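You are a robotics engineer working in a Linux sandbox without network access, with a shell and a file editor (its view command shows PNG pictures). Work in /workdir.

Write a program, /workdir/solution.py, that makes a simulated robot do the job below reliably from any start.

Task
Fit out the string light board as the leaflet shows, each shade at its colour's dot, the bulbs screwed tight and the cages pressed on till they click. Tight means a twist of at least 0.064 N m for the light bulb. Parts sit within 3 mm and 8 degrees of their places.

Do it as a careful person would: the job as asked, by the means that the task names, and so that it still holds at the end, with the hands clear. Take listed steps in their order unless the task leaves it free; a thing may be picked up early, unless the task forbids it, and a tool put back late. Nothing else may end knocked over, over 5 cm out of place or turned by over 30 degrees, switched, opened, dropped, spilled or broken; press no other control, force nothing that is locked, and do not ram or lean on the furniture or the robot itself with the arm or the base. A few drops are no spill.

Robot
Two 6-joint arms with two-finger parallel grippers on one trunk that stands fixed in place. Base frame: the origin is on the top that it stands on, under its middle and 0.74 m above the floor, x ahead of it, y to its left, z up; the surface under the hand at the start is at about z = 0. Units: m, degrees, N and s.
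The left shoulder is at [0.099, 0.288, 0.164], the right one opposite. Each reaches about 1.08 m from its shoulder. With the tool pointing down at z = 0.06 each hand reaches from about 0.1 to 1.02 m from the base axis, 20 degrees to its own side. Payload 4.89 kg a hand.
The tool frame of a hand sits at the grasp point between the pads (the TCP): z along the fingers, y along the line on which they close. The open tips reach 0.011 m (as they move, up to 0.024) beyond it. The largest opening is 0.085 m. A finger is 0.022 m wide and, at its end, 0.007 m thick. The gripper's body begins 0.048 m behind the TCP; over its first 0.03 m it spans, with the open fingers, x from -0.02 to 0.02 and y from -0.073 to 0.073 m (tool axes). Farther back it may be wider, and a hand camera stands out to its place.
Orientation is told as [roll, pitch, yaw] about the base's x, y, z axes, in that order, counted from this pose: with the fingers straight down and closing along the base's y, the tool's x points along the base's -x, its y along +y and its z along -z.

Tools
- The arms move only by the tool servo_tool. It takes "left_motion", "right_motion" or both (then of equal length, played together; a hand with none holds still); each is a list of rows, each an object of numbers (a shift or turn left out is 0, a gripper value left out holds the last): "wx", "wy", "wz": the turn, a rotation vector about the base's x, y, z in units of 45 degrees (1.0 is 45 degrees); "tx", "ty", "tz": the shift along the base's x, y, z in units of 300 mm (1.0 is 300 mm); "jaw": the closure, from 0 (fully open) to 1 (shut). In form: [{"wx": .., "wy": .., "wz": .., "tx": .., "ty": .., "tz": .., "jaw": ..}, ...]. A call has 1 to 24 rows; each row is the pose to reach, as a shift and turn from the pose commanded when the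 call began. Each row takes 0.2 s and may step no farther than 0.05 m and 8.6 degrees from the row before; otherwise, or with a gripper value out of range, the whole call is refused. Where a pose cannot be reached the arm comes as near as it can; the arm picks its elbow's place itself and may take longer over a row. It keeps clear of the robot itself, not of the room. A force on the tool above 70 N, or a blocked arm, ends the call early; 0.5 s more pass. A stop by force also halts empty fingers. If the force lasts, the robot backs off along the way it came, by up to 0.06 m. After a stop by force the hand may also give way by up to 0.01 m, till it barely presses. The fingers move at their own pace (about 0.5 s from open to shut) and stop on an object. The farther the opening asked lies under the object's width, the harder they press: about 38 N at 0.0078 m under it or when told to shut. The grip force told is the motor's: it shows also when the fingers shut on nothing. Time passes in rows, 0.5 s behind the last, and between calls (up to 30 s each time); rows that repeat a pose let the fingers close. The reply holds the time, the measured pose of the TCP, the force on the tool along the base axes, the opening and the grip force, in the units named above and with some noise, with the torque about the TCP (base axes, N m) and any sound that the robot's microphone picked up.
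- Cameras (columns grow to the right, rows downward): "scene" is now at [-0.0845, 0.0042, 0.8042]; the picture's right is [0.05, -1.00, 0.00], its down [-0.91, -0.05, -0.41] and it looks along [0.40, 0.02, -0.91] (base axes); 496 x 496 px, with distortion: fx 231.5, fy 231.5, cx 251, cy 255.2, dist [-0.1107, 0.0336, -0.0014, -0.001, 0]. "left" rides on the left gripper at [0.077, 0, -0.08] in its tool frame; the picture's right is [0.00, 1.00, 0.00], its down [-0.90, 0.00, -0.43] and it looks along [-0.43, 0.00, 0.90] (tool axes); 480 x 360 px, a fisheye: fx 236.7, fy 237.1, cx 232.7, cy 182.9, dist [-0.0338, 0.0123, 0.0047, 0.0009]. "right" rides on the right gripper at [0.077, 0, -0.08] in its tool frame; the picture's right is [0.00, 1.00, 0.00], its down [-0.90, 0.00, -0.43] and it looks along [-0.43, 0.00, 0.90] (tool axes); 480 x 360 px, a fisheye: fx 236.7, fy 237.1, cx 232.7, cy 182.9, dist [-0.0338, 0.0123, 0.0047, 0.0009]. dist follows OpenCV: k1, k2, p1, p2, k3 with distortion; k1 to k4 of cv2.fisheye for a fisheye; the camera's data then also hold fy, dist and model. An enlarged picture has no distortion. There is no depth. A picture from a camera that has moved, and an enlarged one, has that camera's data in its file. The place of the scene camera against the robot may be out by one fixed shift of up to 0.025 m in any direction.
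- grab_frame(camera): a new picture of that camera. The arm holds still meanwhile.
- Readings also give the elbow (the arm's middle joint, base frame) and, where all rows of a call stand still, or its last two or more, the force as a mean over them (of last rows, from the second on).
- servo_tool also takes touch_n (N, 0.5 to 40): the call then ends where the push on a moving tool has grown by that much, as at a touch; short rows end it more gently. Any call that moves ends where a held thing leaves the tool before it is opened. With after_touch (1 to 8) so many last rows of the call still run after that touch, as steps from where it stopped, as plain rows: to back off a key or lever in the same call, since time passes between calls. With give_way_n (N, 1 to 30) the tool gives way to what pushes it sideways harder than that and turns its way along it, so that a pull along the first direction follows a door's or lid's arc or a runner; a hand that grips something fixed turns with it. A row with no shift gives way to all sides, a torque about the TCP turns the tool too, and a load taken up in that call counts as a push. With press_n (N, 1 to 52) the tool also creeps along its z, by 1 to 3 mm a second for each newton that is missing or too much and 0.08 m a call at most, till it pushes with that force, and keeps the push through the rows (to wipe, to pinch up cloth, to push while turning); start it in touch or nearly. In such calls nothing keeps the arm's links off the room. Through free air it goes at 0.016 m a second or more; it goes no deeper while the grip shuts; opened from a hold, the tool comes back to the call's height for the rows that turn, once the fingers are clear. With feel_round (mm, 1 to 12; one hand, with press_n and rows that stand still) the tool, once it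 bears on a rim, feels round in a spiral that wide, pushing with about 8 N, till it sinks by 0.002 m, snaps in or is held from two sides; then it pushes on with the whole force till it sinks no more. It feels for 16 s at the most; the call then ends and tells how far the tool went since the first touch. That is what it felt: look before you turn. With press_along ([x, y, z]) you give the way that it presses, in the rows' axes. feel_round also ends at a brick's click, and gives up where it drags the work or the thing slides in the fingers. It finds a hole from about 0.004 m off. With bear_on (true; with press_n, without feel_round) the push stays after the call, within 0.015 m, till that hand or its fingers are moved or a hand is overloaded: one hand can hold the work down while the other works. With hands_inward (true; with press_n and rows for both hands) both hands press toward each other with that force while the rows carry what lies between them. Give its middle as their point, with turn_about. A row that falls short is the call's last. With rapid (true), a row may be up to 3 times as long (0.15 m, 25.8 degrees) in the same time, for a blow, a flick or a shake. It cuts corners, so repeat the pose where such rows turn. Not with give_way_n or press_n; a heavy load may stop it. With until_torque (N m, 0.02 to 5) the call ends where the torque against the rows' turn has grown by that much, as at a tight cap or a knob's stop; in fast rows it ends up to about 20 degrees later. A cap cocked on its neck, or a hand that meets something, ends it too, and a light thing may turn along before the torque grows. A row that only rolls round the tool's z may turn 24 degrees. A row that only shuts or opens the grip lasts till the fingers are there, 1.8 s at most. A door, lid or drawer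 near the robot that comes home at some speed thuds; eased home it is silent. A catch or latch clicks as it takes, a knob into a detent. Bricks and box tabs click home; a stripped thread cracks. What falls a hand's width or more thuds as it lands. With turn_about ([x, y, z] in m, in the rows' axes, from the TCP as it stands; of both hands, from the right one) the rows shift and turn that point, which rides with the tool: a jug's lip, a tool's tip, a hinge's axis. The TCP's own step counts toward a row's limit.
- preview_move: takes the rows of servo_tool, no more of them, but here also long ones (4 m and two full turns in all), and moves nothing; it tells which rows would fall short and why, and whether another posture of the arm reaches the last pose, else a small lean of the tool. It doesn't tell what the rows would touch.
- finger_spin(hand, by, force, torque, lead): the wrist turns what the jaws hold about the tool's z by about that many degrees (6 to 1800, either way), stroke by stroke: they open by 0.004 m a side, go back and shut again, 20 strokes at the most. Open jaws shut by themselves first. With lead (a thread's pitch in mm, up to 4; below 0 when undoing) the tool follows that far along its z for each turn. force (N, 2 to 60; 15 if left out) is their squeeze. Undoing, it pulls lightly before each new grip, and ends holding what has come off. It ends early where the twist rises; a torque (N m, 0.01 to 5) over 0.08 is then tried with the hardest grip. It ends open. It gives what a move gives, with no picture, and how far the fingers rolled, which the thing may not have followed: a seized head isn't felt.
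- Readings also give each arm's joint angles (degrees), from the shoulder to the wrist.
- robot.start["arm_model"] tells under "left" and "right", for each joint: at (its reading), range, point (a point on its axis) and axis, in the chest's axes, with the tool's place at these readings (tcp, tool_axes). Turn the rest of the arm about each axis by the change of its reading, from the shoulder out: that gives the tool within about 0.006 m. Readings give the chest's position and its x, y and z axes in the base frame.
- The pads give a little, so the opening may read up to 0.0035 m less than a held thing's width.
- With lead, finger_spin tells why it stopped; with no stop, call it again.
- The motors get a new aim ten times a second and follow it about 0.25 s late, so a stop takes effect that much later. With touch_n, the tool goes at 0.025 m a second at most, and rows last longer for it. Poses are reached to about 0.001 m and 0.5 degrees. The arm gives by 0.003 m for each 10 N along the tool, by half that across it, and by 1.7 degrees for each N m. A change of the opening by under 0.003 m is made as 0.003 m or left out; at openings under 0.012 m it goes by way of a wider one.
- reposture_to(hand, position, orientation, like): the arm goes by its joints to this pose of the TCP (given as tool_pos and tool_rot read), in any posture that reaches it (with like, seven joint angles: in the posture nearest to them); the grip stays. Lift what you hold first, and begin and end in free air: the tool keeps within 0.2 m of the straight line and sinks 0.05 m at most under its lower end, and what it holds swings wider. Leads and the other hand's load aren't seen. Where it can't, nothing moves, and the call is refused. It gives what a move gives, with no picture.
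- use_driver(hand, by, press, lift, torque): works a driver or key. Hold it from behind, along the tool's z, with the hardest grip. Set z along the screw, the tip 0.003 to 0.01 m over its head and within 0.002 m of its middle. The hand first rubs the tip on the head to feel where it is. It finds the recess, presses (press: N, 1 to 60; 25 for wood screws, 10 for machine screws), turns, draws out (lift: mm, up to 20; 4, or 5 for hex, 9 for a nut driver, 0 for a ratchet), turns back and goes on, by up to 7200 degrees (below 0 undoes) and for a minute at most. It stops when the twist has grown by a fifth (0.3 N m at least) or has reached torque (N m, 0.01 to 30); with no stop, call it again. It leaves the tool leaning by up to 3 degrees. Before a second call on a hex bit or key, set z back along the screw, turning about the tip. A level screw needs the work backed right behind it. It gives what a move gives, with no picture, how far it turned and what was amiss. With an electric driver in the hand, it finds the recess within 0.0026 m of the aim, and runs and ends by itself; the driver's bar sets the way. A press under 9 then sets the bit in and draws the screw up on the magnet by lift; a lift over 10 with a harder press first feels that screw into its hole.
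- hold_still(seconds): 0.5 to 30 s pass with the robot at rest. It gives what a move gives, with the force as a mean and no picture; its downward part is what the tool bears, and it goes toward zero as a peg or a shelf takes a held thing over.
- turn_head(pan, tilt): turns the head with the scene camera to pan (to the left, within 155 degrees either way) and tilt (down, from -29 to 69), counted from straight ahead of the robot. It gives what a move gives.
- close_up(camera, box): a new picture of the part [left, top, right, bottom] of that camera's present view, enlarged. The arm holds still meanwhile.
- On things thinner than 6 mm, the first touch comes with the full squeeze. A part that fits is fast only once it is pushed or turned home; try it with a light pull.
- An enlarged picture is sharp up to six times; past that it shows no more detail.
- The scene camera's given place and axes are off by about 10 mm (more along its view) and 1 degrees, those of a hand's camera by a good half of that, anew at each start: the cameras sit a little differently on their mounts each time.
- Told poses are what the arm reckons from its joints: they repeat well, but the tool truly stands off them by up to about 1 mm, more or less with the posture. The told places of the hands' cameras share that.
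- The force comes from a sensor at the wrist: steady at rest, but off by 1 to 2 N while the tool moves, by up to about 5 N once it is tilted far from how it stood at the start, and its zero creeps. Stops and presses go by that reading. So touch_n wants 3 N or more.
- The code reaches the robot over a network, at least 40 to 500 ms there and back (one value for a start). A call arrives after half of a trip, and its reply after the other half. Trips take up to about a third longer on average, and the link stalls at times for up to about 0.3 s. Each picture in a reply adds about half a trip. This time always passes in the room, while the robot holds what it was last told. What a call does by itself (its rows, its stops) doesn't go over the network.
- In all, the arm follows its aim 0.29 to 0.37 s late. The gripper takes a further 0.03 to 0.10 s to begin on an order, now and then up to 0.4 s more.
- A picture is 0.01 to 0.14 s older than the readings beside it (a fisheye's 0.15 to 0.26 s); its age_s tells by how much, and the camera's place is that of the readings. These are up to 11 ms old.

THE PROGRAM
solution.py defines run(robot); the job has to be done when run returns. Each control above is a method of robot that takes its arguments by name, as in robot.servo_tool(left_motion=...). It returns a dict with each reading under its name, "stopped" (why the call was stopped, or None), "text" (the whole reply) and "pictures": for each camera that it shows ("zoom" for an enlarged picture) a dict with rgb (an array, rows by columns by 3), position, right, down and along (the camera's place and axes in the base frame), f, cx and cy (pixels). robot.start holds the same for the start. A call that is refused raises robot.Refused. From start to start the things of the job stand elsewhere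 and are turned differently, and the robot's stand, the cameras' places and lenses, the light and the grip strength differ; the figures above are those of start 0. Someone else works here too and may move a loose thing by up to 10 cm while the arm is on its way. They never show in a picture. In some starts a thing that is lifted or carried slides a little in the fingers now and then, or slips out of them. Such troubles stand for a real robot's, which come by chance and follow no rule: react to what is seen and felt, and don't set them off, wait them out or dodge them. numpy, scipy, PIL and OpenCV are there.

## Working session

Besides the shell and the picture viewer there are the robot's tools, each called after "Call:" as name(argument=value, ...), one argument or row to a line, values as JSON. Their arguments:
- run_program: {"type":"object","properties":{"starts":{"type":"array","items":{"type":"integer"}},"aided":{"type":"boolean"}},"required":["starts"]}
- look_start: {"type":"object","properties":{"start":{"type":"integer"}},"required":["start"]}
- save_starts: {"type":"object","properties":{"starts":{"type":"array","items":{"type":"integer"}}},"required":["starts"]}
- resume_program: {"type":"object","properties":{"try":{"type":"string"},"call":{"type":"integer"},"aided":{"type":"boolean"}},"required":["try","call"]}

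Start 0 reads:
t: 0.0
left_tool_pos: [0.529, 0.418, 0.2534]
left_tool_rot: [0.1, 0.1, -0.1]
left_wrist_force: [0.0, 0.0, 0.0]
left_wrist_torque: [0.0, 0.0, 0.0]
left_grip_width: 0.0851
left_gripper_force: 0.0
left_joint angles: [-16.3, -4.2, 0.0, 107.8, 103.6, 90.1, -16.4]
left_elbow: [0.032, 0.4051, 0.5882]
right_tool_pos: [0.5492, -0.1144, 0.2849]
right_tool_rot: [0.1, -0.1, 0.0]
right_wrist_force: [0.0, 0.0, 0.0]
right_wrist_torque: [0.0, 0.0, 0.0]
right_grip_width: 0.0851
right_gripper_force: 0.0
right_joint angles: [18.6, 9.9, 0.0, 88.3, 98.3, 90.0, 18.6]
right_elbow: [0.1271, -0.3899, 0.5829]
chest position: [-0.0, -0.0002, 0.164]
chest axes: [[1.0, -0.0002, 0.0], [0.0002, 1.0, 0.0], [0.0, 0.0, 1.0]]
head pan, tilt: [3.2, 66.1]
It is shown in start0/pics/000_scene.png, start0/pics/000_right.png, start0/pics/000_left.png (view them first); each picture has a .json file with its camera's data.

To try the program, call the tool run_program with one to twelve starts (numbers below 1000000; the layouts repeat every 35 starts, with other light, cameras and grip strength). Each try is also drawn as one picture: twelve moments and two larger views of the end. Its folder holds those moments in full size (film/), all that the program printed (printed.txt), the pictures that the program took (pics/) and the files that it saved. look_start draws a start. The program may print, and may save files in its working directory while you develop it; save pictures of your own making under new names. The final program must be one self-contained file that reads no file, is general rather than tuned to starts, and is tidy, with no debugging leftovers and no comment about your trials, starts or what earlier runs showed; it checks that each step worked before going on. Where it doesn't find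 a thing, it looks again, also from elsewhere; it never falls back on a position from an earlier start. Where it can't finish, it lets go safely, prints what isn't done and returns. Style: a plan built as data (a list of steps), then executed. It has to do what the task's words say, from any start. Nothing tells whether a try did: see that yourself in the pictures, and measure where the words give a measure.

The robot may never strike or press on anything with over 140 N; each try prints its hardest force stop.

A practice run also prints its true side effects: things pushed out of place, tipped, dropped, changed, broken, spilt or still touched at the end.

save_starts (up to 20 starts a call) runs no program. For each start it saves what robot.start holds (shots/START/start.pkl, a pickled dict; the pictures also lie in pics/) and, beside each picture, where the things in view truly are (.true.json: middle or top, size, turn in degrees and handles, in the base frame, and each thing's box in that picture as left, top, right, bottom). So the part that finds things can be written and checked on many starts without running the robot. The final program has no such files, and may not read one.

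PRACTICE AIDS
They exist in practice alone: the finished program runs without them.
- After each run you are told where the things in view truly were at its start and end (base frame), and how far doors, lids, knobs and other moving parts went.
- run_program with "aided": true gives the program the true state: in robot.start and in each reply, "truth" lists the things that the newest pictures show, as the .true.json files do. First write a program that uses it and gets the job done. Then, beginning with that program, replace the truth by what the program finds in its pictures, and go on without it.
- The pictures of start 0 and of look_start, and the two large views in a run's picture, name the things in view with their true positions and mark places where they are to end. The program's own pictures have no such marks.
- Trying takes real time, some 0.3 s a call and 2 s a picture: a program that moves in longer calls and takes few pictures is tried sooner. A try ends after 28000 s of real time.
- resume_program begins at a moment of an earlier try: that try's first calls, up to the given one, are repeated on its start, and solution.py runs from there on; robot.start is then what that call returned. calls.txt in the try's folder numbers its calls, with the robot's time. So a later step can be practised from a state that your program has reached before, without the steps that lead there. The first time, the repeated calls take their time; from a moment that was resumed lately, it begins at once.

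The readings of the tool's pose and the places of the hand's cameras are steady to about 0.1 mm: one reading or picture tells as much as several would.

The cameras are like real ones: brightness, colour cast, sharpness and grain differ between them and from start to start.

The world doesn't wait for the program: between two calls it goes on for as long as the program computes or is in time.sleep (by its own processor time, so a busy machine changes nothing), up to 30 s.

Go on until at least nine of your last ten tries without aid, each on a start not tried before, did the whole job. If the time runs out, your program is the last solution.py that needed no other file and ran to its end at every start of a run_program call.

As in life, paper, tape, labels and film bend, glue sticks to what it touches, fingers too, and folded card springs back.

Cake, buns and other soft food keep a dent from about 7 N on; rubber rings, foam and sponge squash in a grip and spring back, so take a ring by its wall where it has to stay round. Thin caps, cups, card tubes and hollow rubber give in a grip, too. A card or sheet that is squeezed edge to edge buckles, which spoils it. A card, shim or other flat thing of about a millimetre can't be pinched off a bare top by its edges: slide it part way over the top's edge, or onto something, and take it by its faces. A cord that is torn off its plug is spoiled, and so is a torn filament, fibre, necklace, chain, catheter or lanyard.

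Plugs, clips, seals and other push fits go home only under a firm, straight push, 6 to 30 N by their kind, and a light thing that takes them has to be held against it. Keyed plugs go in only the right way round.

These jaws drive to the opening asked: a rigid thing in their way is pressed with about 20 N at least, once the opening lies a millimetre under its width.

```bash
cd /workdir; ls -laR . | head -60; for f in start0/pics/*.json; do echo $f; cat $f; echo; done; nproc; python3 -V
```

```text
.:
total 16
drwxr-xr-x  4 agent agent 4096 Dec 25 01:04 .
drwxr-xr-x 22 root  root  4096 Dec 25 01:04 ..
drwxr-xr-x  2 agent agent 4096 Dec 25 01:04 pics
drwxr-xr-x  3 agent agent 4096 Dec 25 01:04 start0

./pics:
total 8
drwxr-xr-x 2 agent agent 4096 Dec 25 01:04 .
drwxr-xr-x 4 agent agent 4096 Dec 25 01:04 ..

./start0:
total 12
drwxr-xr-x 3 agent agent 4096 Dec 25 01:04 .
drwxr-xr-x 4 agent agent 4096 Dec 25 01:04 ..
drwxr-xr-x 2 agent agent 4096 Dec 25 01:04 pics

./start0/pics:
total 920
drwxr-xr-x 2 agent agent   4096 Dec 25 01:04 .
drwxr-xr-x 3 agent agent   4096 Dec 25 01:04 ..
-rw-r--r-- 1 agent agent    269 Jan  1  1970 000_left.json
-rw-r--r-- 1 agent agent 254211 Jan  1  1970 000_left.png
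-rw-r--r-- 1 agent agent    272 Jan  1  1970 000_right.json
-rw-r--r-- 1 agent agent 294259 Jan  1  1970 000_right.png
-rw-r--r-- 1 agent agent    277 Jan  1  1970 000_scene.json
-rw-r--r-- 1 agent agent 368609 Jan  1  1970 000_scene.png
start0/pics/000_left.json
{"position": [0.4524, 0.4183, 0.3334], "right": [0.0026, 1.0, 0.0001], "down": [0.903, -0.0023, 0.4296], "along": [0.4297, -0.001, -0.903], "f": 236.7, "cx": 232.7, "cy": 182.9, "fy": 237.1, "dist": [-0.0338, 0.0123, 0.0047, 0.0009], "model": "fisheye", "age_s": 0.212}
start0/pics/000_right.json
{"position": [0.471, -0.1143, 0.3654], "right": [0.0013, 1.0, -0.0006], "down": [0.9018, -0.0009, 0.4322], "along": [0.4322, -0.001, -0.9018], "f": 236.7, "cx": 232.7, "cy": 182.9, "fy": 237.1, "dist": [-0.0338, 0.0123, 0.0047, 0.0009], "model": "fisheye", "age_s": 0.164}
start0/pics/000_scene.json
{"position": [-0.0845, 0.0042, 0.8042], "right": [0.0548, -0.9985, 0.0], "down": [-0.9129, -0.0501, -0.405], "along": [0.4044, 0.0222, -0.9143], "f": 231.5, "cx": 251.0, "cy": 255.2, "fy": 231.5, "dist": [-0.1107, 0.0336, -0.0014, -0.001, 0], "model": "radial", "age_s": 0.037}
2
Python 3.13.15
```

View /workdir/start0/pics/000_scene.png

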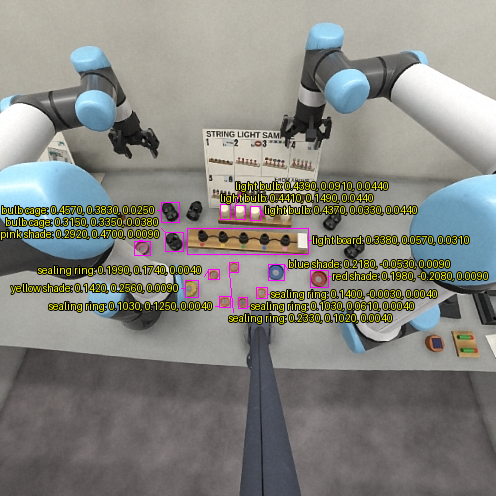

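View /workdir/start0/pics/000_right.png

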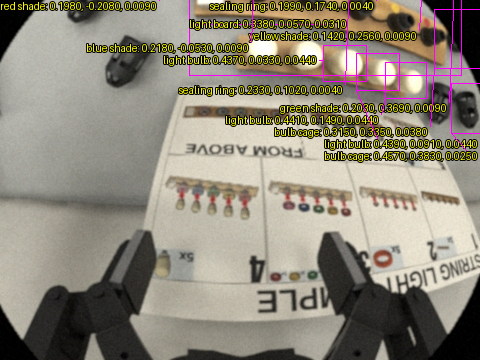

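View /workdir/start0/pics/000_left.png

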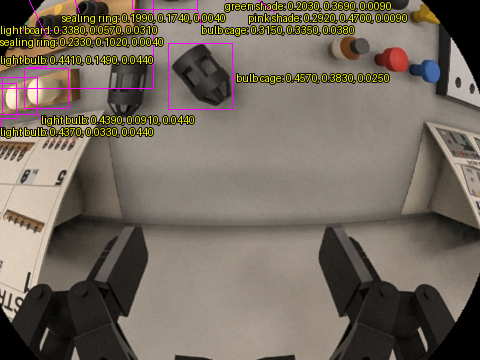

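Call:
save_starts(
  starts=[0,1,2,3,4,5,6,7,8,9,10,11,12,13,14,15,16,17,18,19],
)

```text
shots/0: start.pkl, pics/000_scene.true.json, pics/000_right.true.json, pics/000_left.true.json
shots/1: start.pkl, pics/000_scene.true.json, pics/000_right.true.json, pics/000_left.true.json
shots/2: start.pkl, pics/000_scene.true.json, pics/000_right.true.json, pics/000_left.true.json
shots/3: start.pkl, pics/000_scene.true.json, pics/000_right.true.json, pics/000_left.true.json
shots/4: start.pkl, pics/000_scene.true.json, pics/000_right.true.json, pics/000_left.true.json
shots/5: start.pkl, pics/000_scene.true.json, pics/000_right.true.json, pics/000_left.true.json
shots/6: start.pkl, pics/000_scene.true.json, pics/000_right.true.json, pics/000_left.true.json
shots/7: start.pkl, pics/000_scene.true.json, pics/000_right.true.json, pics/000_left.true.json
shots/8: start.pkl, pics/000_scene.true.json, pics/000_right.true.json, pics/000_left.true.json
shots/9: start.pkl, pics/000_scene.true.json, pics/000_right.true.json, pics/000_left.true.json
shots/10: start.pkl, pics/000_scene.true.json, pics/000_right.true.json, pics/000_left.true.json
shots/11: start.pkl, pics/000_scene.true.json, pics/000_right.true.json, pics/000_left.true.json
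shots/12: start.pkl, pics/000_scene.true.json, pics/000_right.true.json, pics/000_left.true.json
shots/13: start.pkl, pics/000_scene.true.json, pics/000_right.true.json, pics/000_left.true.json
shots/14: start.pkl, pics/000_scene.true.json, pics/000_right.true.json, pics/000_left.true.json
shots/15: start.pkl, pics/000_scene.true.json, pics/000_right.true.json, pics/000_left.true.json
shots/16: start.pkl, pics/000_scene.true.json, pics/000_right.true.json, pics/000_left.true.json
shots/17: start.pkl, pics/000_scene.true.json, pics/000_right.true.json, pics/000_left.true.json
shots/18: start.pkl, pics/000_scene.true.json, pics/000_right.true.json, pics/000_left.true.json
shots/19: start.pkl, pics/000_scene.true.json, pics/000_right.true.json, pics/000_left.true.json
```

Call:
look_start(
  start=1,
)

```text
t: 0.0
left_tool_pos: [0.646, 0.0675, 0.2884]
left_tool_rot: [0.0, 0.0, 0.0]
left_wrist_force: [0.0, 0.0, 0.0]
left_wrist_torque: [0.0, 0.0, 0.0]
left_grip_width: 0.0851
left_gripper_force: 0.1
left_joint angles: [19.7, 24.9, 0.0, 67.9, 92.8, 90.0, 19.7]
left_elbow: [0.2259, 0.353, 0.5501]
right_tool_pos: [0.494, -0.557, 0.3433]
right_tool_rot: [0.0, -0.2, -0.1]
right_wrist_force: [0.0, 0.0, 0.0]
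right_wrist_torque: [0.0, 0.0, 0.0]
right_grip_width: 0.0851
right_gripper_force: 0.1
right_joint angles: [-34.7, -7.8, 0.0, 97.8, 90.2, 89.9, -34.6]
right_elbow: [0.0159, -0.3811, 0.5849]
chest position: [-0.0, 0.0001, 0.1641]
chest axes: [[1.0, -0.0002, 0.0], [0.0002, 1.0, 0.0], [0.0, 0.0, 1.0]]
head pan, tilt: [-12.6, 63.5]
pictures: runs/002_start1/pics/000_scene.png, runs/002_start1/pics/000_right.png, runs/002_start1/pics/000_left.png
```

```bash
cd /workdir; cat shots/0/pics/000_scene.true.json; echo; ls shots/0 shots/0/pics; python3 -c "
import pickle
d=pickle.load(open('shots/0/start.pkl','rb'))
for k,v in d.items():
    if k=='pictures':
        for kk,vv in v.items(): print(kk,{a:(b if a!='rgb' else b.shape) for a,b in vv.items()})
    else: print(k,repr(v))
"
```

```text
{"time_s": 0.0, "things": [{"name": "light board", "centre": [0.338, 0.057, 0.031], "size": [0.46, 0.08, 0.061], "yaw": -91.0, "tilt": 0, "foot_top_z": [0.0, 0.061], "box": [187, 228, 308, 254]}, {"name": "sealing ring", "centre": [0.199, 0.174, 0.004], "size": [0.036, 0.036, 0.008], "yaw": -112.0, "tilt": 0, "foot_top_z": [0.0, 0.008], "box": [208, 269, 219, 279]}, {"name": "red shade", "centre": [0.198, -0.208, 0.009], "size": [0.058, 0.058, 0.017], "yaw": -7.0, "tilt": 0, "foot_top_z": [0.0, 0.017], "box": [310, 270, 328, 287]}, {"name": "sealing ring", "centre": [0.103, 0.125, 0.004], "size": [0.036, 0.036, 0.008], "yaw": 17.0, "tilt": 0, "foot_top_z": [0.0, 0.008], "box": [219, 296, 230, 307]}, {"name": "yellow shade", "centre": [0.142, 0.256, 0.009], "size": [0.058, 0.058, 0.017], "yaw": 106.0, "tilt": 0, "foot_top_z": [0.0, 0.017], "box": [185, 280, 198, 297]}, {"name": "sealing ring", "centre": [0.233, 0.102, 0.004], "size": [0.036, 0.036, 0.008], "yaw": -74.0, "tilt": 0, "foot_top_z":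 [0.0, 0.008], "box": [229, 262, 238, 272]}, {"name": "green shade", "centre": [0.203, 0.369, 0.009], "size": [0.058, 0.058, 0.017], "yaw": 36.0, "tilt": 0, "foot_top_z": [0.0, 0.017]}, {"name": "sealing ring", "centre": [0.103, 0.061, 0.004], "size": [0.036, 0.036, 0.008], "yaw": -142.0, "tilt": 0, "foot_top_z": [0.0, 0.008], "box": [238, 297, 247, 308]}, {"name": "blue shade", "centre": [0.218, -0.053, 0.009], "size": [0.058, 0.058, 0.017], "yaw": 46.0, "tilt": 0, "foot_top_z": [0.0, 0.017], "box": [268, 264, 284, 280]}, {"name": "sealing ring", "centre": [0.14, -0.003, 0.004], "size": [0.036, 0.036, 0.008], "yaw": -78.0, "tilt": 0, "foot_top_z": [0.0, 0.008], "box": [256, 287, 267, 298]}, {"name": "pink shade", "centre": [0.292, 0.47, 0.009], "size": [0.058, 0.058, 0.017], "yaw": -51.0, "tilt": 0, "foot_top_z": [0.0, 0.017], "box": [134, 241, 150, 255]}, {"name": "light bulb", "centre": [0.441, 0.149, 0.044], "size": [0.037, 0.037, 0.074], "yaw": -92.0, "tilt": 0, "foot_top_z": [0.007, 0.081], "box": [220, 204, 230, 219]}, {"name": "bulb cage", "centre": [0.315, 0.335, 0.038], "size": [0.051, 0.051, 0.076], "yaw": -90.0, "tilt": 0, "foot_top_z": [0.0, 0.076], "box": [165, 232, 183, 251]}, {"name": "light bulb", "centre": [0.439, 0.091, 0.044], "size": [0.037, 0.037, 0.074], "yaw": -92.0, "tilt": 0, "foot_top_z": [0.007, 0.081], "box": [235, 205, 245, 219]}, {"name": "bulb cage", "centre": [0.457, 0.383, 0.025], "size": [0.051, 0.051, 0.076], "yaw": 37.0, "tilt": 90, "foot_top_z": [0.0, 0.051], "box": [161, 202, 179, 222]}, {"name": "light bulb", "centre": [0.437, 0.033, 0.044], "size": [0.037, 0.037, 0.074], "yaw": -92.0, "tilt": 0, "foot_top_z": [0.007, 0.081], "box": [250, 206, 260, 220]}]}
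shots/0:
pics
start.pkl

shots/0/pics:
000_left.json
000_left.png
000_left.true.json
000_right.json
000_right.png
000_right.true.json
000_scene.json
000_scene.png
000_scene.true.json
stopped None
text 't: 0.0\nleft_tool_pos: [0.529, 0.418, 0.2534]\nleft_tool_rot: [0.1, 0.1, -0.1]\nleft_wrist_force: [0.0, 0.0, 0.0]\nleft_wrist_torque: [0.0, 0.0, 0.0]\nleft_grip_width: 0.0851\nleft_gripper_force: 0.0\nleft_joint angles: [-16.3, -4.2, 0.0, 107.8, 103.6, 90.1, -16.4]\nleft_elbow: [0.032, 0.4051, 0.5882]\nright_tool_pos: [0.5492, -0.1144, 0.2849]\nright_tool_rot: [0.1, -0.1, 0.0]\nright_wrist_force: [0.0, 0.0, 0.0]\nright_wrist_torque: [0.0, 0.0, 0.0]\nright_grip_width: 0.0851\nright_gripper_force: 0.0\nright_joint angles: [18.6, 9.9, 0.0, 88.3, 98.3, 90.0, 18.6]\nright_elbow: [0.1271, -0.3899, 0.5829]\nchest position: [-0.0, -0.0002, 0.164]\nchest axes: [[1.0, -0.0002, 0.0], [0.0002, 1.0, 0.0], [0.0, 0.0, 1.0]]\nhead pan, tilt: [3.2, 66.1]'
t 0.0
left_tool_pos [0.529, 0.418, 0.2534]
left_tool_rot [0.1, 0.1, -0.1]
left_wrist_force [0.0, 0.0, 0.0]
left_wrist_torque [0.0, 0.0, 0.0]
left_grip_width 0.0851
left_gripper_force 0.0
left_joint angles [-16.3, -4.2, 0.0, 107.8, 103.6, 90.1, -16.4]
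left_elbow [0.032, 0.4051, 0.5882]
right_tool_pos [0.5492, -0.1144, 0.2849]
right_tool_rot [0.1, -0.1, 0.0]
right_wrist_force [0.0, 0.0, 0.0]
right_wrist_torque [0.0, 0.0, 0.0]
right_grip_width 0.0851
right_gripper_force 0.0
right_joint angles [18.6, 9.9, 0.0, 88.3, 98.3, 90.0, 18.6]
right_elbow [0.1271, -0.3899, 0.5829]
chest position [-0.0, -0.0002, 0.164]
chest axes [[1.0, -0.0002, 0.0], [0.0002, 1.0, 0.0], [0.0, 0.0, 1.0]]
head pan, tilt [3.2, 66.1]
scene {'position': array([-0.0845,  0.0042,  0.8042]), 'right': array([ 0.0548, -0.9985,  0.    ]), 'down': array([-0.9129, -0.0501, -0.405 ]), 'along': array([ 0.4044,  0.0222, -0.9143]), 'f': 231.5, 'cx': 251.0, 'cy': 255.2, 'fy': 231.5, 'dist': array([-0.1107,  0.0336, -0.0014, -0.001 ,  0.    ]), 'model': 'radial', 'age_s': 0.037, 'rgb': (496, 496, 3)}
right {'position': array([ 0.471 , -0.1143,  0.3654]), 'right': array([ 1.3e-03,  1.0e+00, -6.0e-04]), 'down': array([ 9.018e-01, -9.000e-04,  4.322e-01]), 'along': array([ 0.4322, -0.001 , -0.9018]), 'f': 236.7, 'cx': 232.7, 'cy': 182.9, 'fy': 237.1, 'dist': array([-0.0338,  0.0123,  0.0047,  0.0009]), 'model': 'fisheye', 'age_s': 0.164, 'rgb': (360, 480, 3)}
left {'position': array([0.4524, 0.4183, 0.3334]), 'right': array([2.6e-03, 1.0e+00, 1.0e-04]), 'down': array([ 0.903 , -0.0023,  0.4296]), 'along': array([ 0.4297, -0.001 , -0.903 ]), 'f': 236.7, 'cx': 232.7, 'cy': 182.9, 'fy': 237.1, 'dist': array([-0.0338,  0.0123,  0.0047,  0.0009]), 'model': 'fisheye', 'age_s': 0.212, 'rgb': (360, 480, 3)}
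arm_model {'left': {'at': [-16.3, -4.18, 0.0, 107.8, 103.55, 90.14, -16.38], 'range': [[-170.0, 170.0], [-95.0, 112.0], [0.0, 0.0], [2.0, 164.0], [-66.0, 273.0], [-170.0, 170.0], [-175.0, 175.0]], 'point': [[0.06, 0.42, 0.0], [0.0987, 0.2875, 0.0], [0.0987, 0.2875, 0.0], [0.0322, 0.4046, 0.4239], [0.3979, 0.5115, 0.3316], [0.4336, 0.3896, 0.3316], [0.5294, 0.4179, 0.2315]], 'axis': [[0.0, 0.0, -1.0], [-0.2806, 0.9598, 0.0], [0.0, 0.0, 0.0], [-0.2806, 0.9598, 0.0], [0.2806, -0.9598, 0.0], [0.9598, 0.2806, -0.0012], [0.0018, -0.0021, 1.0]], 'slides': [False, False, False, False, False, False, False], 'tcp': [0.5291, 0.4182, 0.0895], 'tool_axes': [[-1.0, 0.0015, 0.0018], [0.0015, 1.0, 0.0021], [-0.0018, 0.0021, -1.0]]}, 'right': {'at': [18.56, 9.87, 0.0, 88.34, 98.28, 89.95, 18.59], 'range': [[-170.0, 170.0], [-95.0, 112.0], [0.0, 0.0], [2.0, 164.0], [-66.0, 273.0], [-170.0, 170.0], [-175.0, 175.0]], 'point': [[0.06, -0.42, 0.0], [0.0161, -0.2892, 0.0], [0.0161, -0.2892, 0.0], [0.1268, -0.3902, 0.4187], [0.4946, -0.2667, 0.3628], [0.4542, -0.1463, 0.3628], [0.5491, -0.1143, 0.2629]], 'axis': [[0.0, 0.0, 1.0], [-0.3183, 0.948, 0.0], [0.0, 0.0, 0.0], [-0.3183, 0.948, 0.0], [0.3183, -0.948, 0.0], [-0.948, -0.3183, -0.0014], [0.001, 0.0012, -1.0]], 'slides': [False, False, False, False, False, False, False], 'tcp': [0.5492, -0.1142, 0.1209], 'tool_axes': [[-1.0, 0.0006, -0.001], [0.0006, 1.0, 0.0012], [0.001, 0.0012, -1.0]]}}
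```

View /workdir/runs/002_start1/pics/000_scene.png

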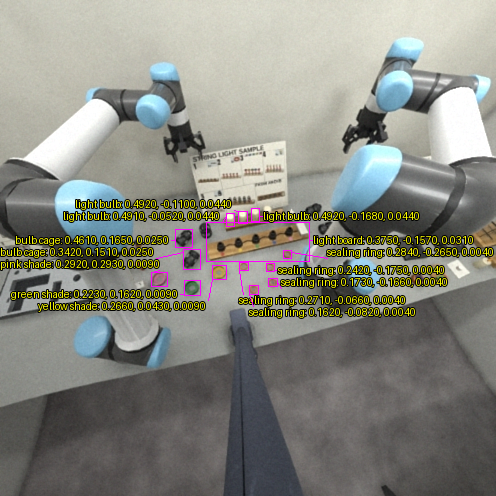

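```bash
cd /workdir; cat > solution.py <<'E'
import numpy as np
def run(robot):
    for t in robot.start.get('truth',[]): print(t)
    for box in ([195,120,325,215],[200,125,265,175],[255,125,325,175],[200,165,265,215],[255,165,325,215],[180,195,315,265],[130,190,215,275],[180,250,290,320],[270,190,380,300]):
        r=robot.close_up(camera='scene',box=box)
        print(r['text'], {k:v for k,v in r['pictures']['zoom'].items() if k!='rgb'}, r['pictures']['zoom']['rgb'].shape)
E
python3 - <<'E'
from PIL import Image
ims=[Image.open(f'/workdir/shots/{i}/pics/000_scene.png') for i in range(12)]
W=Image.new('RGB',(496*4,496*3))
for i,m in enumerate(ims): W.paste(m,(496*(i%4),496*(i//4)))
W.save('/tmp/m.png')
E
```

```text
(no output)
```

Call:
run_program(
  starts=[0],
  aided=true,
)

```text
start 0: the program ran to its end; ended at 2 s after 9 calls; force stops 0; side effects: none; picture: runs/003_start0/film.png
truly, at the start (base frame, m): light board middle [0.338, 0.057, 0.031], turned -91.0 degrees; sealing ring middle [0.199, 0.174, 0.004], turned -112.0 degrees; red shade middle [0.198, -0.208, 0.009], turned -7.0 degrees; sealing ring middle [0.103, 0.125, 0.004], turned 17.0 degrees; yellow shade middle [0.142, 0.256, 0.009], turned 106.0 degrees; sealing ring middle [0.233, 0.102, 0.004], turned -74.0 degrees; green shade middle [0.203, 0.369, 0.009], turned 36.0 degrees; sealing ring middle [0.103, 0.061, 0.004], turned -142.0 degrees; blue shade middle [0.218, -0.053, 0.009], turned 46.0 degrees; sealing ring middle [0.14, -0.003, 0.004], turned -78.0 degrees; pink shade middle [0.292, 0.47, 0.009], turned -51.0 degrees; light bulb middle [0.441, 0.149, 0.044], turned -92.0 degrees; bulb cage middle [0.315, 0.335, 0.038], turned -90.0 degrees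; light bulb middle [0.439, 0.091, 0.044], turned -92.0 degrees; bulb cage middle [0.457, 0.383, 0.025], turned 37.0 degrees; light bulb middle [0.437, 0.033, 0.044], turned -92.0 degrees
truly, at the end (base frame, m): light board middle [0.338, 0.057, 0.031], turned -91.0 degrees; sealing ring middle [0.199, 0.174, 0.004], turned -112.0 degrees; red shade middle [0.198, -0.208, 0.009], turned -7.0 degrees; sealing ring middle [0.103, 0.125, 0.004], turned 17.0 degrees; yellow shade middle [0.142, 0.256, 0.009], turned 106.0 degrees; sealing ring middle [0.233, 0.102, 0.004], turned -74.0 degrees; green shade middle [0.203, 0.369, 0.009], turned 36.0 degrees; sealing ring middle [0.103, 0.061, 0.004], turned -142.0 degrees; blue shade middle [0.218, -0.053, 0.009], turned 46.0 degrees; sealing ring middle [0.14, -0.003, 0.004], turned -78.0 degrees; pink shade middle [0.292, 0.47, 0.009], turned -51.0 degrees; light bulb middle [0.441, 0.149, 0.044], turned -92.0 degrees; bulb cage middle [0.315, 0.335, 0.038], turned -90.0 degrees; light bulb middle [0.439, 0.091, 0.044], turned -92.0 degrees; bulb cage middle [0.457, 0.383, 0.025], turned 37.0 degrees; light bulb middle [0.437, 0.033, 0.044], turned -92.0 degrees
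 ]), 'along': array([ 0.4044,  0.0223, -0.9143]), 'f': 845.6, 'cx': 212.5, 'cy': 579.6, 'age_s': 0.05} (496, 496, 3)
7.36 times; it has an f, cx and cy of its own {'position': array([-0.0845,  0.0041,  0.8042]), 'right': array([ 0.055 , -0.9985,  0.    ]), 'down': array([-0.9129, -0.0503, -0.405 ]), 'along': array([ 0.4044,  0.0223, -0.9143]), 'f': 1704.8, 'cx': 388.9, 'cy': 1043.7, 'age_s': 0.049} (496, 496, 3)
6.76 times; it has an f, cx and cy of its own {'position': array([-0.0845,  0.0041,  0.8042]), 'right': array([ 0.055 , -0.9985,  0.    ]), 'down': array([-0.9129, -0.0503, -0.405 ]), 'along': array([ 0.4044,  0.0223, -0.9143]), 'f': 1565.1, 'cx': -27.4, 'cy': 981.3, 'age_s': 0.025} (496, 496, 3)
7.48 times; it has an f, cx and cy of its own {'position': array([-0.0845,  0.0041,  0.8042]), 'right': array([ 0.055 , -0.9985,  0.    ]), 'down': array([-0.9129, -0.0503, -0.405 ]), 'along': array([ 0.4044,  0.0223, -0.9143]), 'f': 1732.4, 'cx': 389.1, 'cy': 742.9, 'age_s': 0.034} (496, 496, 3)
6.89 times; it has an f, cx and cy of its own {'position': array([-0.0845,  0.0041,  0.8042]), 'right': array([ 0.055 , -0.9985,  0.    ]), 'down': array([-0.9129, -0.0503, -0.405 ]), 'along': array([ 0.4044,  0.0223, -0.9143]), 'f': 1594.4, 'cx': -27.9, 'cy': 705.3, 'age_s': 0.023} (496, 496, 3)
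3.62 times; it has an f, cx and cy of its own {'position': array([-0.0845,  0.0041,  0.8042]), 'right': array([ 0.055 , -0.9985,  0.    ]), 'down': array([-0.9129, -0.0503, -0.405 ]), 'along': array([ 0.4044,  0.0223, -0.9143]), 'f': 837.3, 'cx': 260.7, 'cy': 340.5, 'age_s': 0.032} (496, 496, 3)
5.56 times; it has an f, cx and cy of its own {'position': array([-0.0845,  0.0041,  0.8042]), 'right': array([ 0.055 , -0.9985,  0.    ]), 'down': array([-0.9129, -0.0503, -0.405 ]), 'along': array([ 0.4044,  0.0223, -0.9143]), 'f': 1288.0, 'cx': 697.0, 'cy': 378.7, 'age_s': 0.021} (496, 496, 3)
4.43 times; it has an f, cx and cy of its own {'position': array([-0.0845,  0.0041,  0.8042]), 'right': array([ 0.055 , -0.9985,  0.    ]), 'down': array([-0.9129, -0.0503, -0.405 ]), 'along': array([ 0.4044,  0.0223, -0.9143]), 'f': 1026.7, 'cx': 320.5, 'cy': 112.8, 'age_s': 0.021} (496, 496, 3)
4.29 times; it has an f, cx and cy of its own {'position': array([-0.0845,  0.0041,  0.8042]), 'right': array([ 0.055 , -0.9985,  0.    ]), 'down': array([-0.9129, -0.0503, -0.405 ]), 'along': array([ 0.4044,  0.0223, -0.9143]), 'f': 993.2, 'cx': -81.7, 'cy': 293.3, 'age_s': 0.043} (496, 496, 3)
```

View /tmp/m.png

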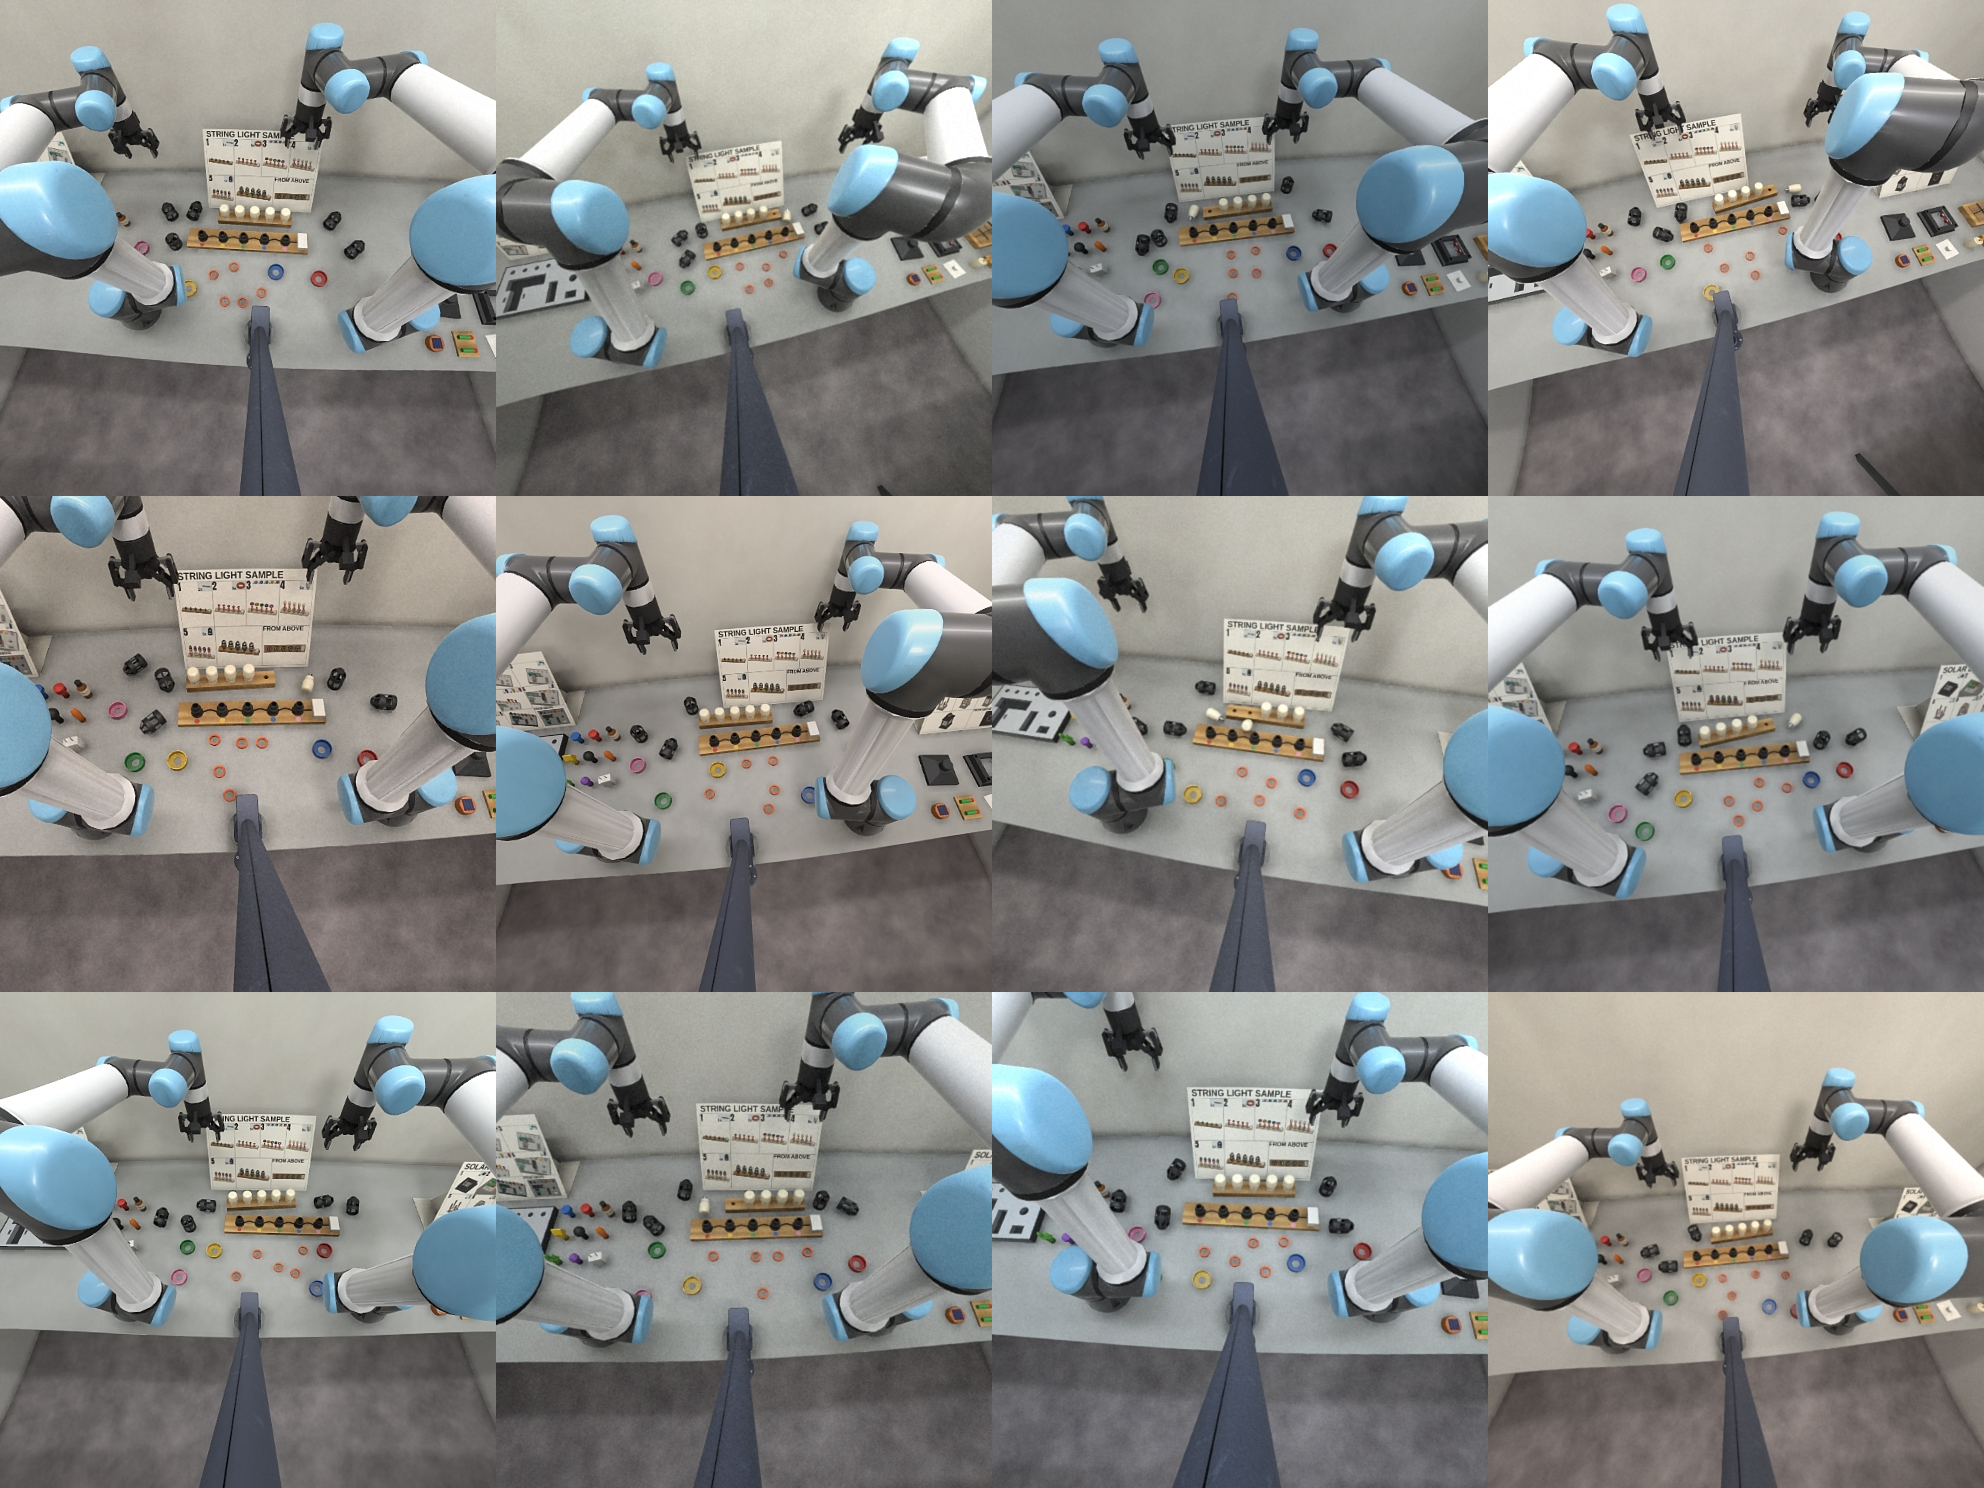

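```bash
cd /workdir; ls runs/003_start0 runs/003_start0/*; cat > /tmp/mont.py <<'E'
import sys
from PIL import Image
def mont(files,cols,out,scale=1):
    ims=[Image.open(f).convert('RGB') for f in files]
    if scale!=1: ims=[m.resize((int(m.width*scale),int(m.height*scale)),Image.LANCZOS) for m in ims]
    w=max(m.width for m in ims);h=max(m.height for m in ims)
    rows=(len(ims)+cols-1)//cols
    W=Image.new('RGB',(w*cols,h*rows))
    for i,m in enumerate(ims): W.paste(m,(w*(i%cols),h*(i//cols)))
    W.save(out)
if __name__=='__main__':
    mont(sys.argv[4:],int(sys.argv[1]),sys.argv[3],float(sys.argv[2]))
E
mkdir -p tools; cp /tmp/mont.py tools/; python3 tools/mont.py 2 1.6 /tmp/m.png runs/003_start0/pics/00[2345]*zoom*.png;  python3 tools/mont.py 2 1.6 /tmp/m2.png runs/003_start0/pics/00[6789]*zoom*.png
```

```text
runs/003_start0/calls.txt
runs/003_start0/film.png
runs/003_start0/printed.txt
runs/003_start0/solution.py

runs/003_start0:
calls.txt
film
film.png
pics
printed.txt
solution.py

runs/003_start0/film:
00_0s.png
01_0s.png
02_0s.png
03_0s.png
04_0s.png
05_0s.png
06_2s.png
07_2s.png
08_2s.png
09_2s.png
10_2s.png
11_2s.png

runs/003_start0/pics:
000_left.json
000_left.png
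000_right.json
000_right.png
000_scene.json
000_scene.png
001_zoom.json
001_zoom.png
002_zoom.json
002_zoom.png
003_zoom.json
003_zoom.png
004_zoom.json
004_zoom.png
005_zoom.json
005_zoom.png
006_zoom.json
006_zoom.png
007_zoom.json
007_zoom.png
008_zoom.json
008_zoom.png
009_zoom.json
009_zoom.png
```

View /tmp/m.png

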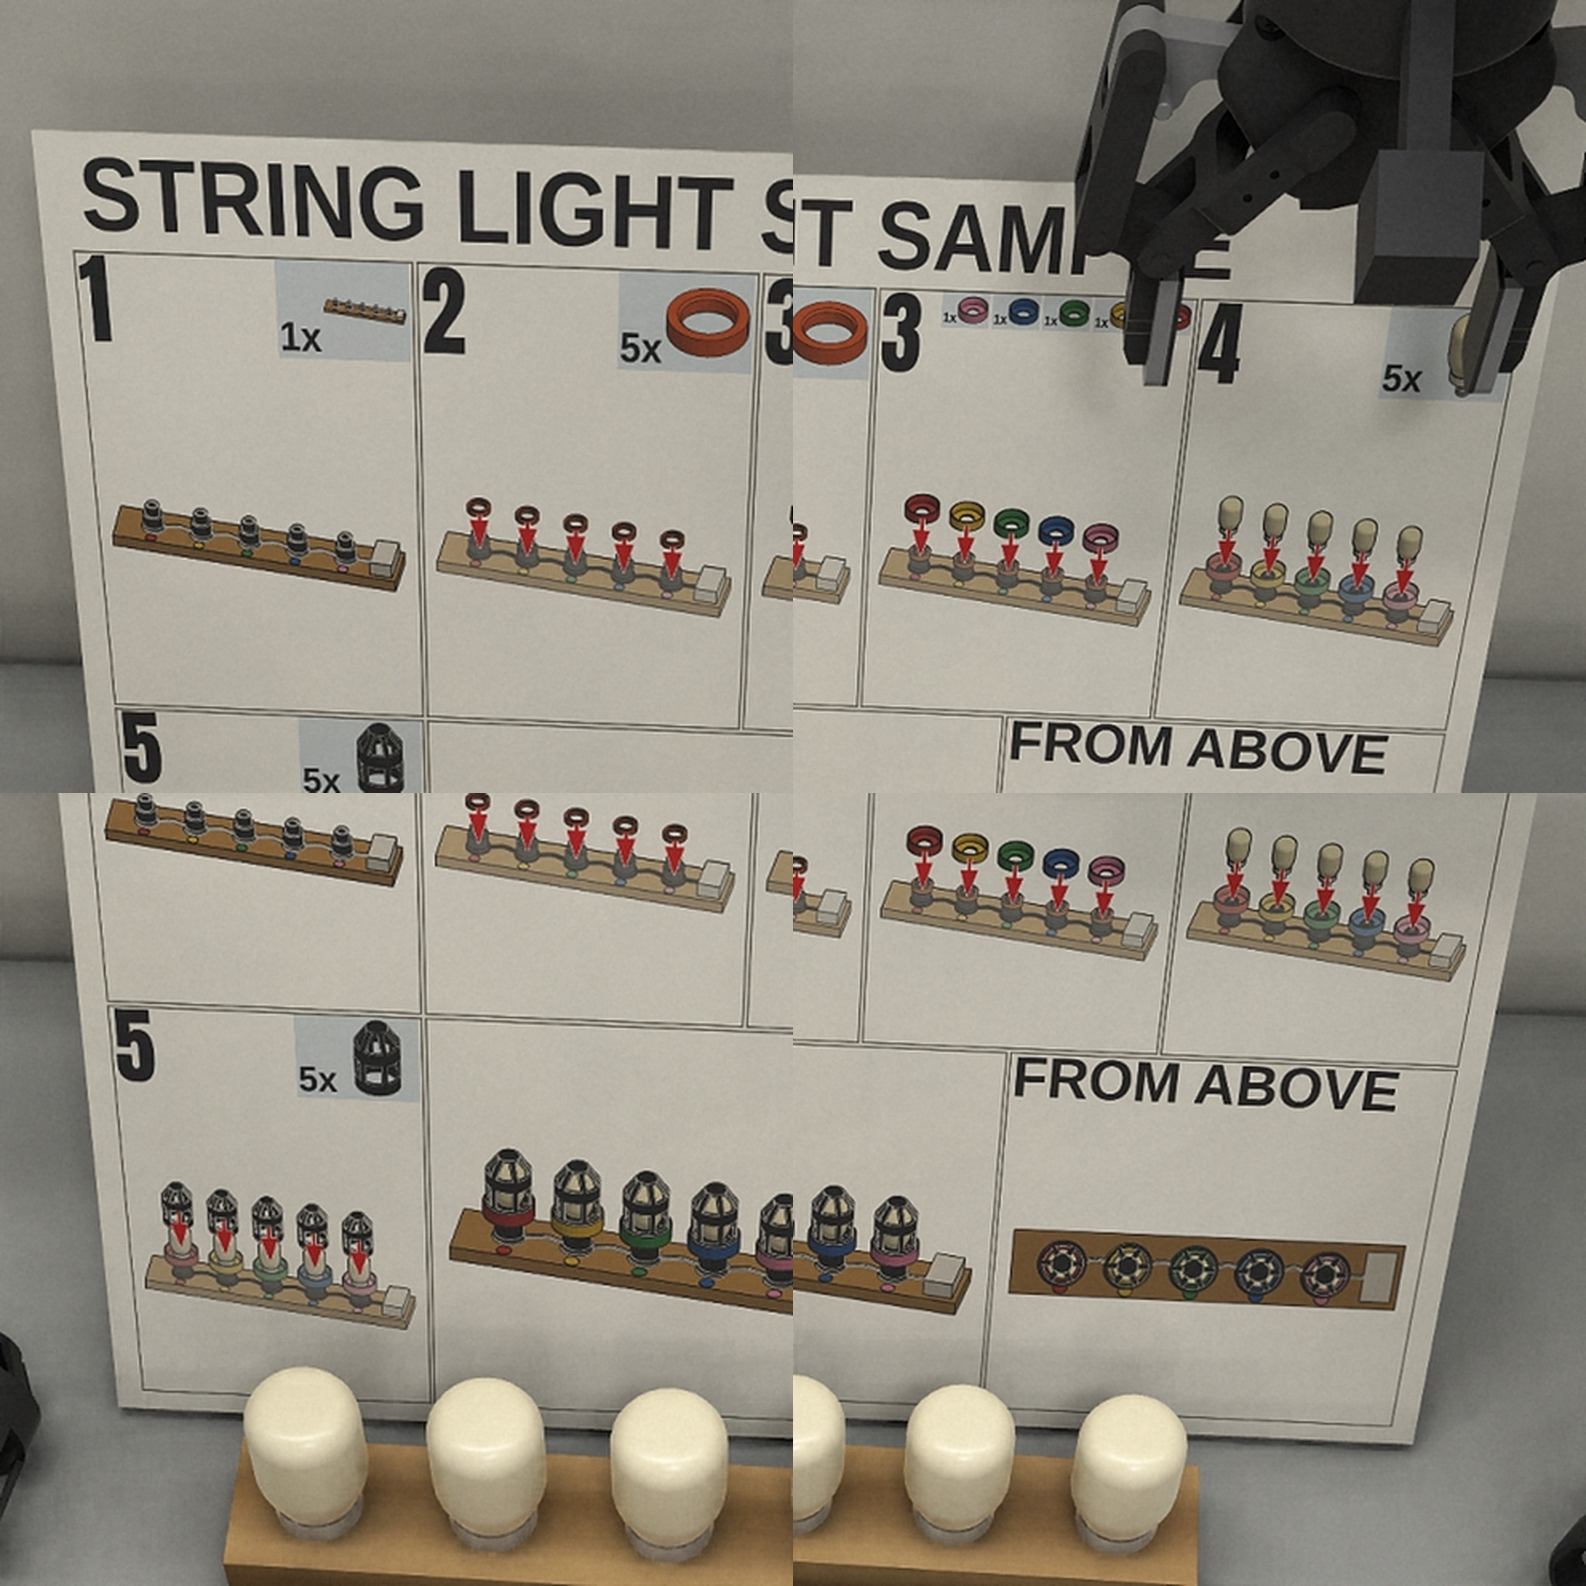

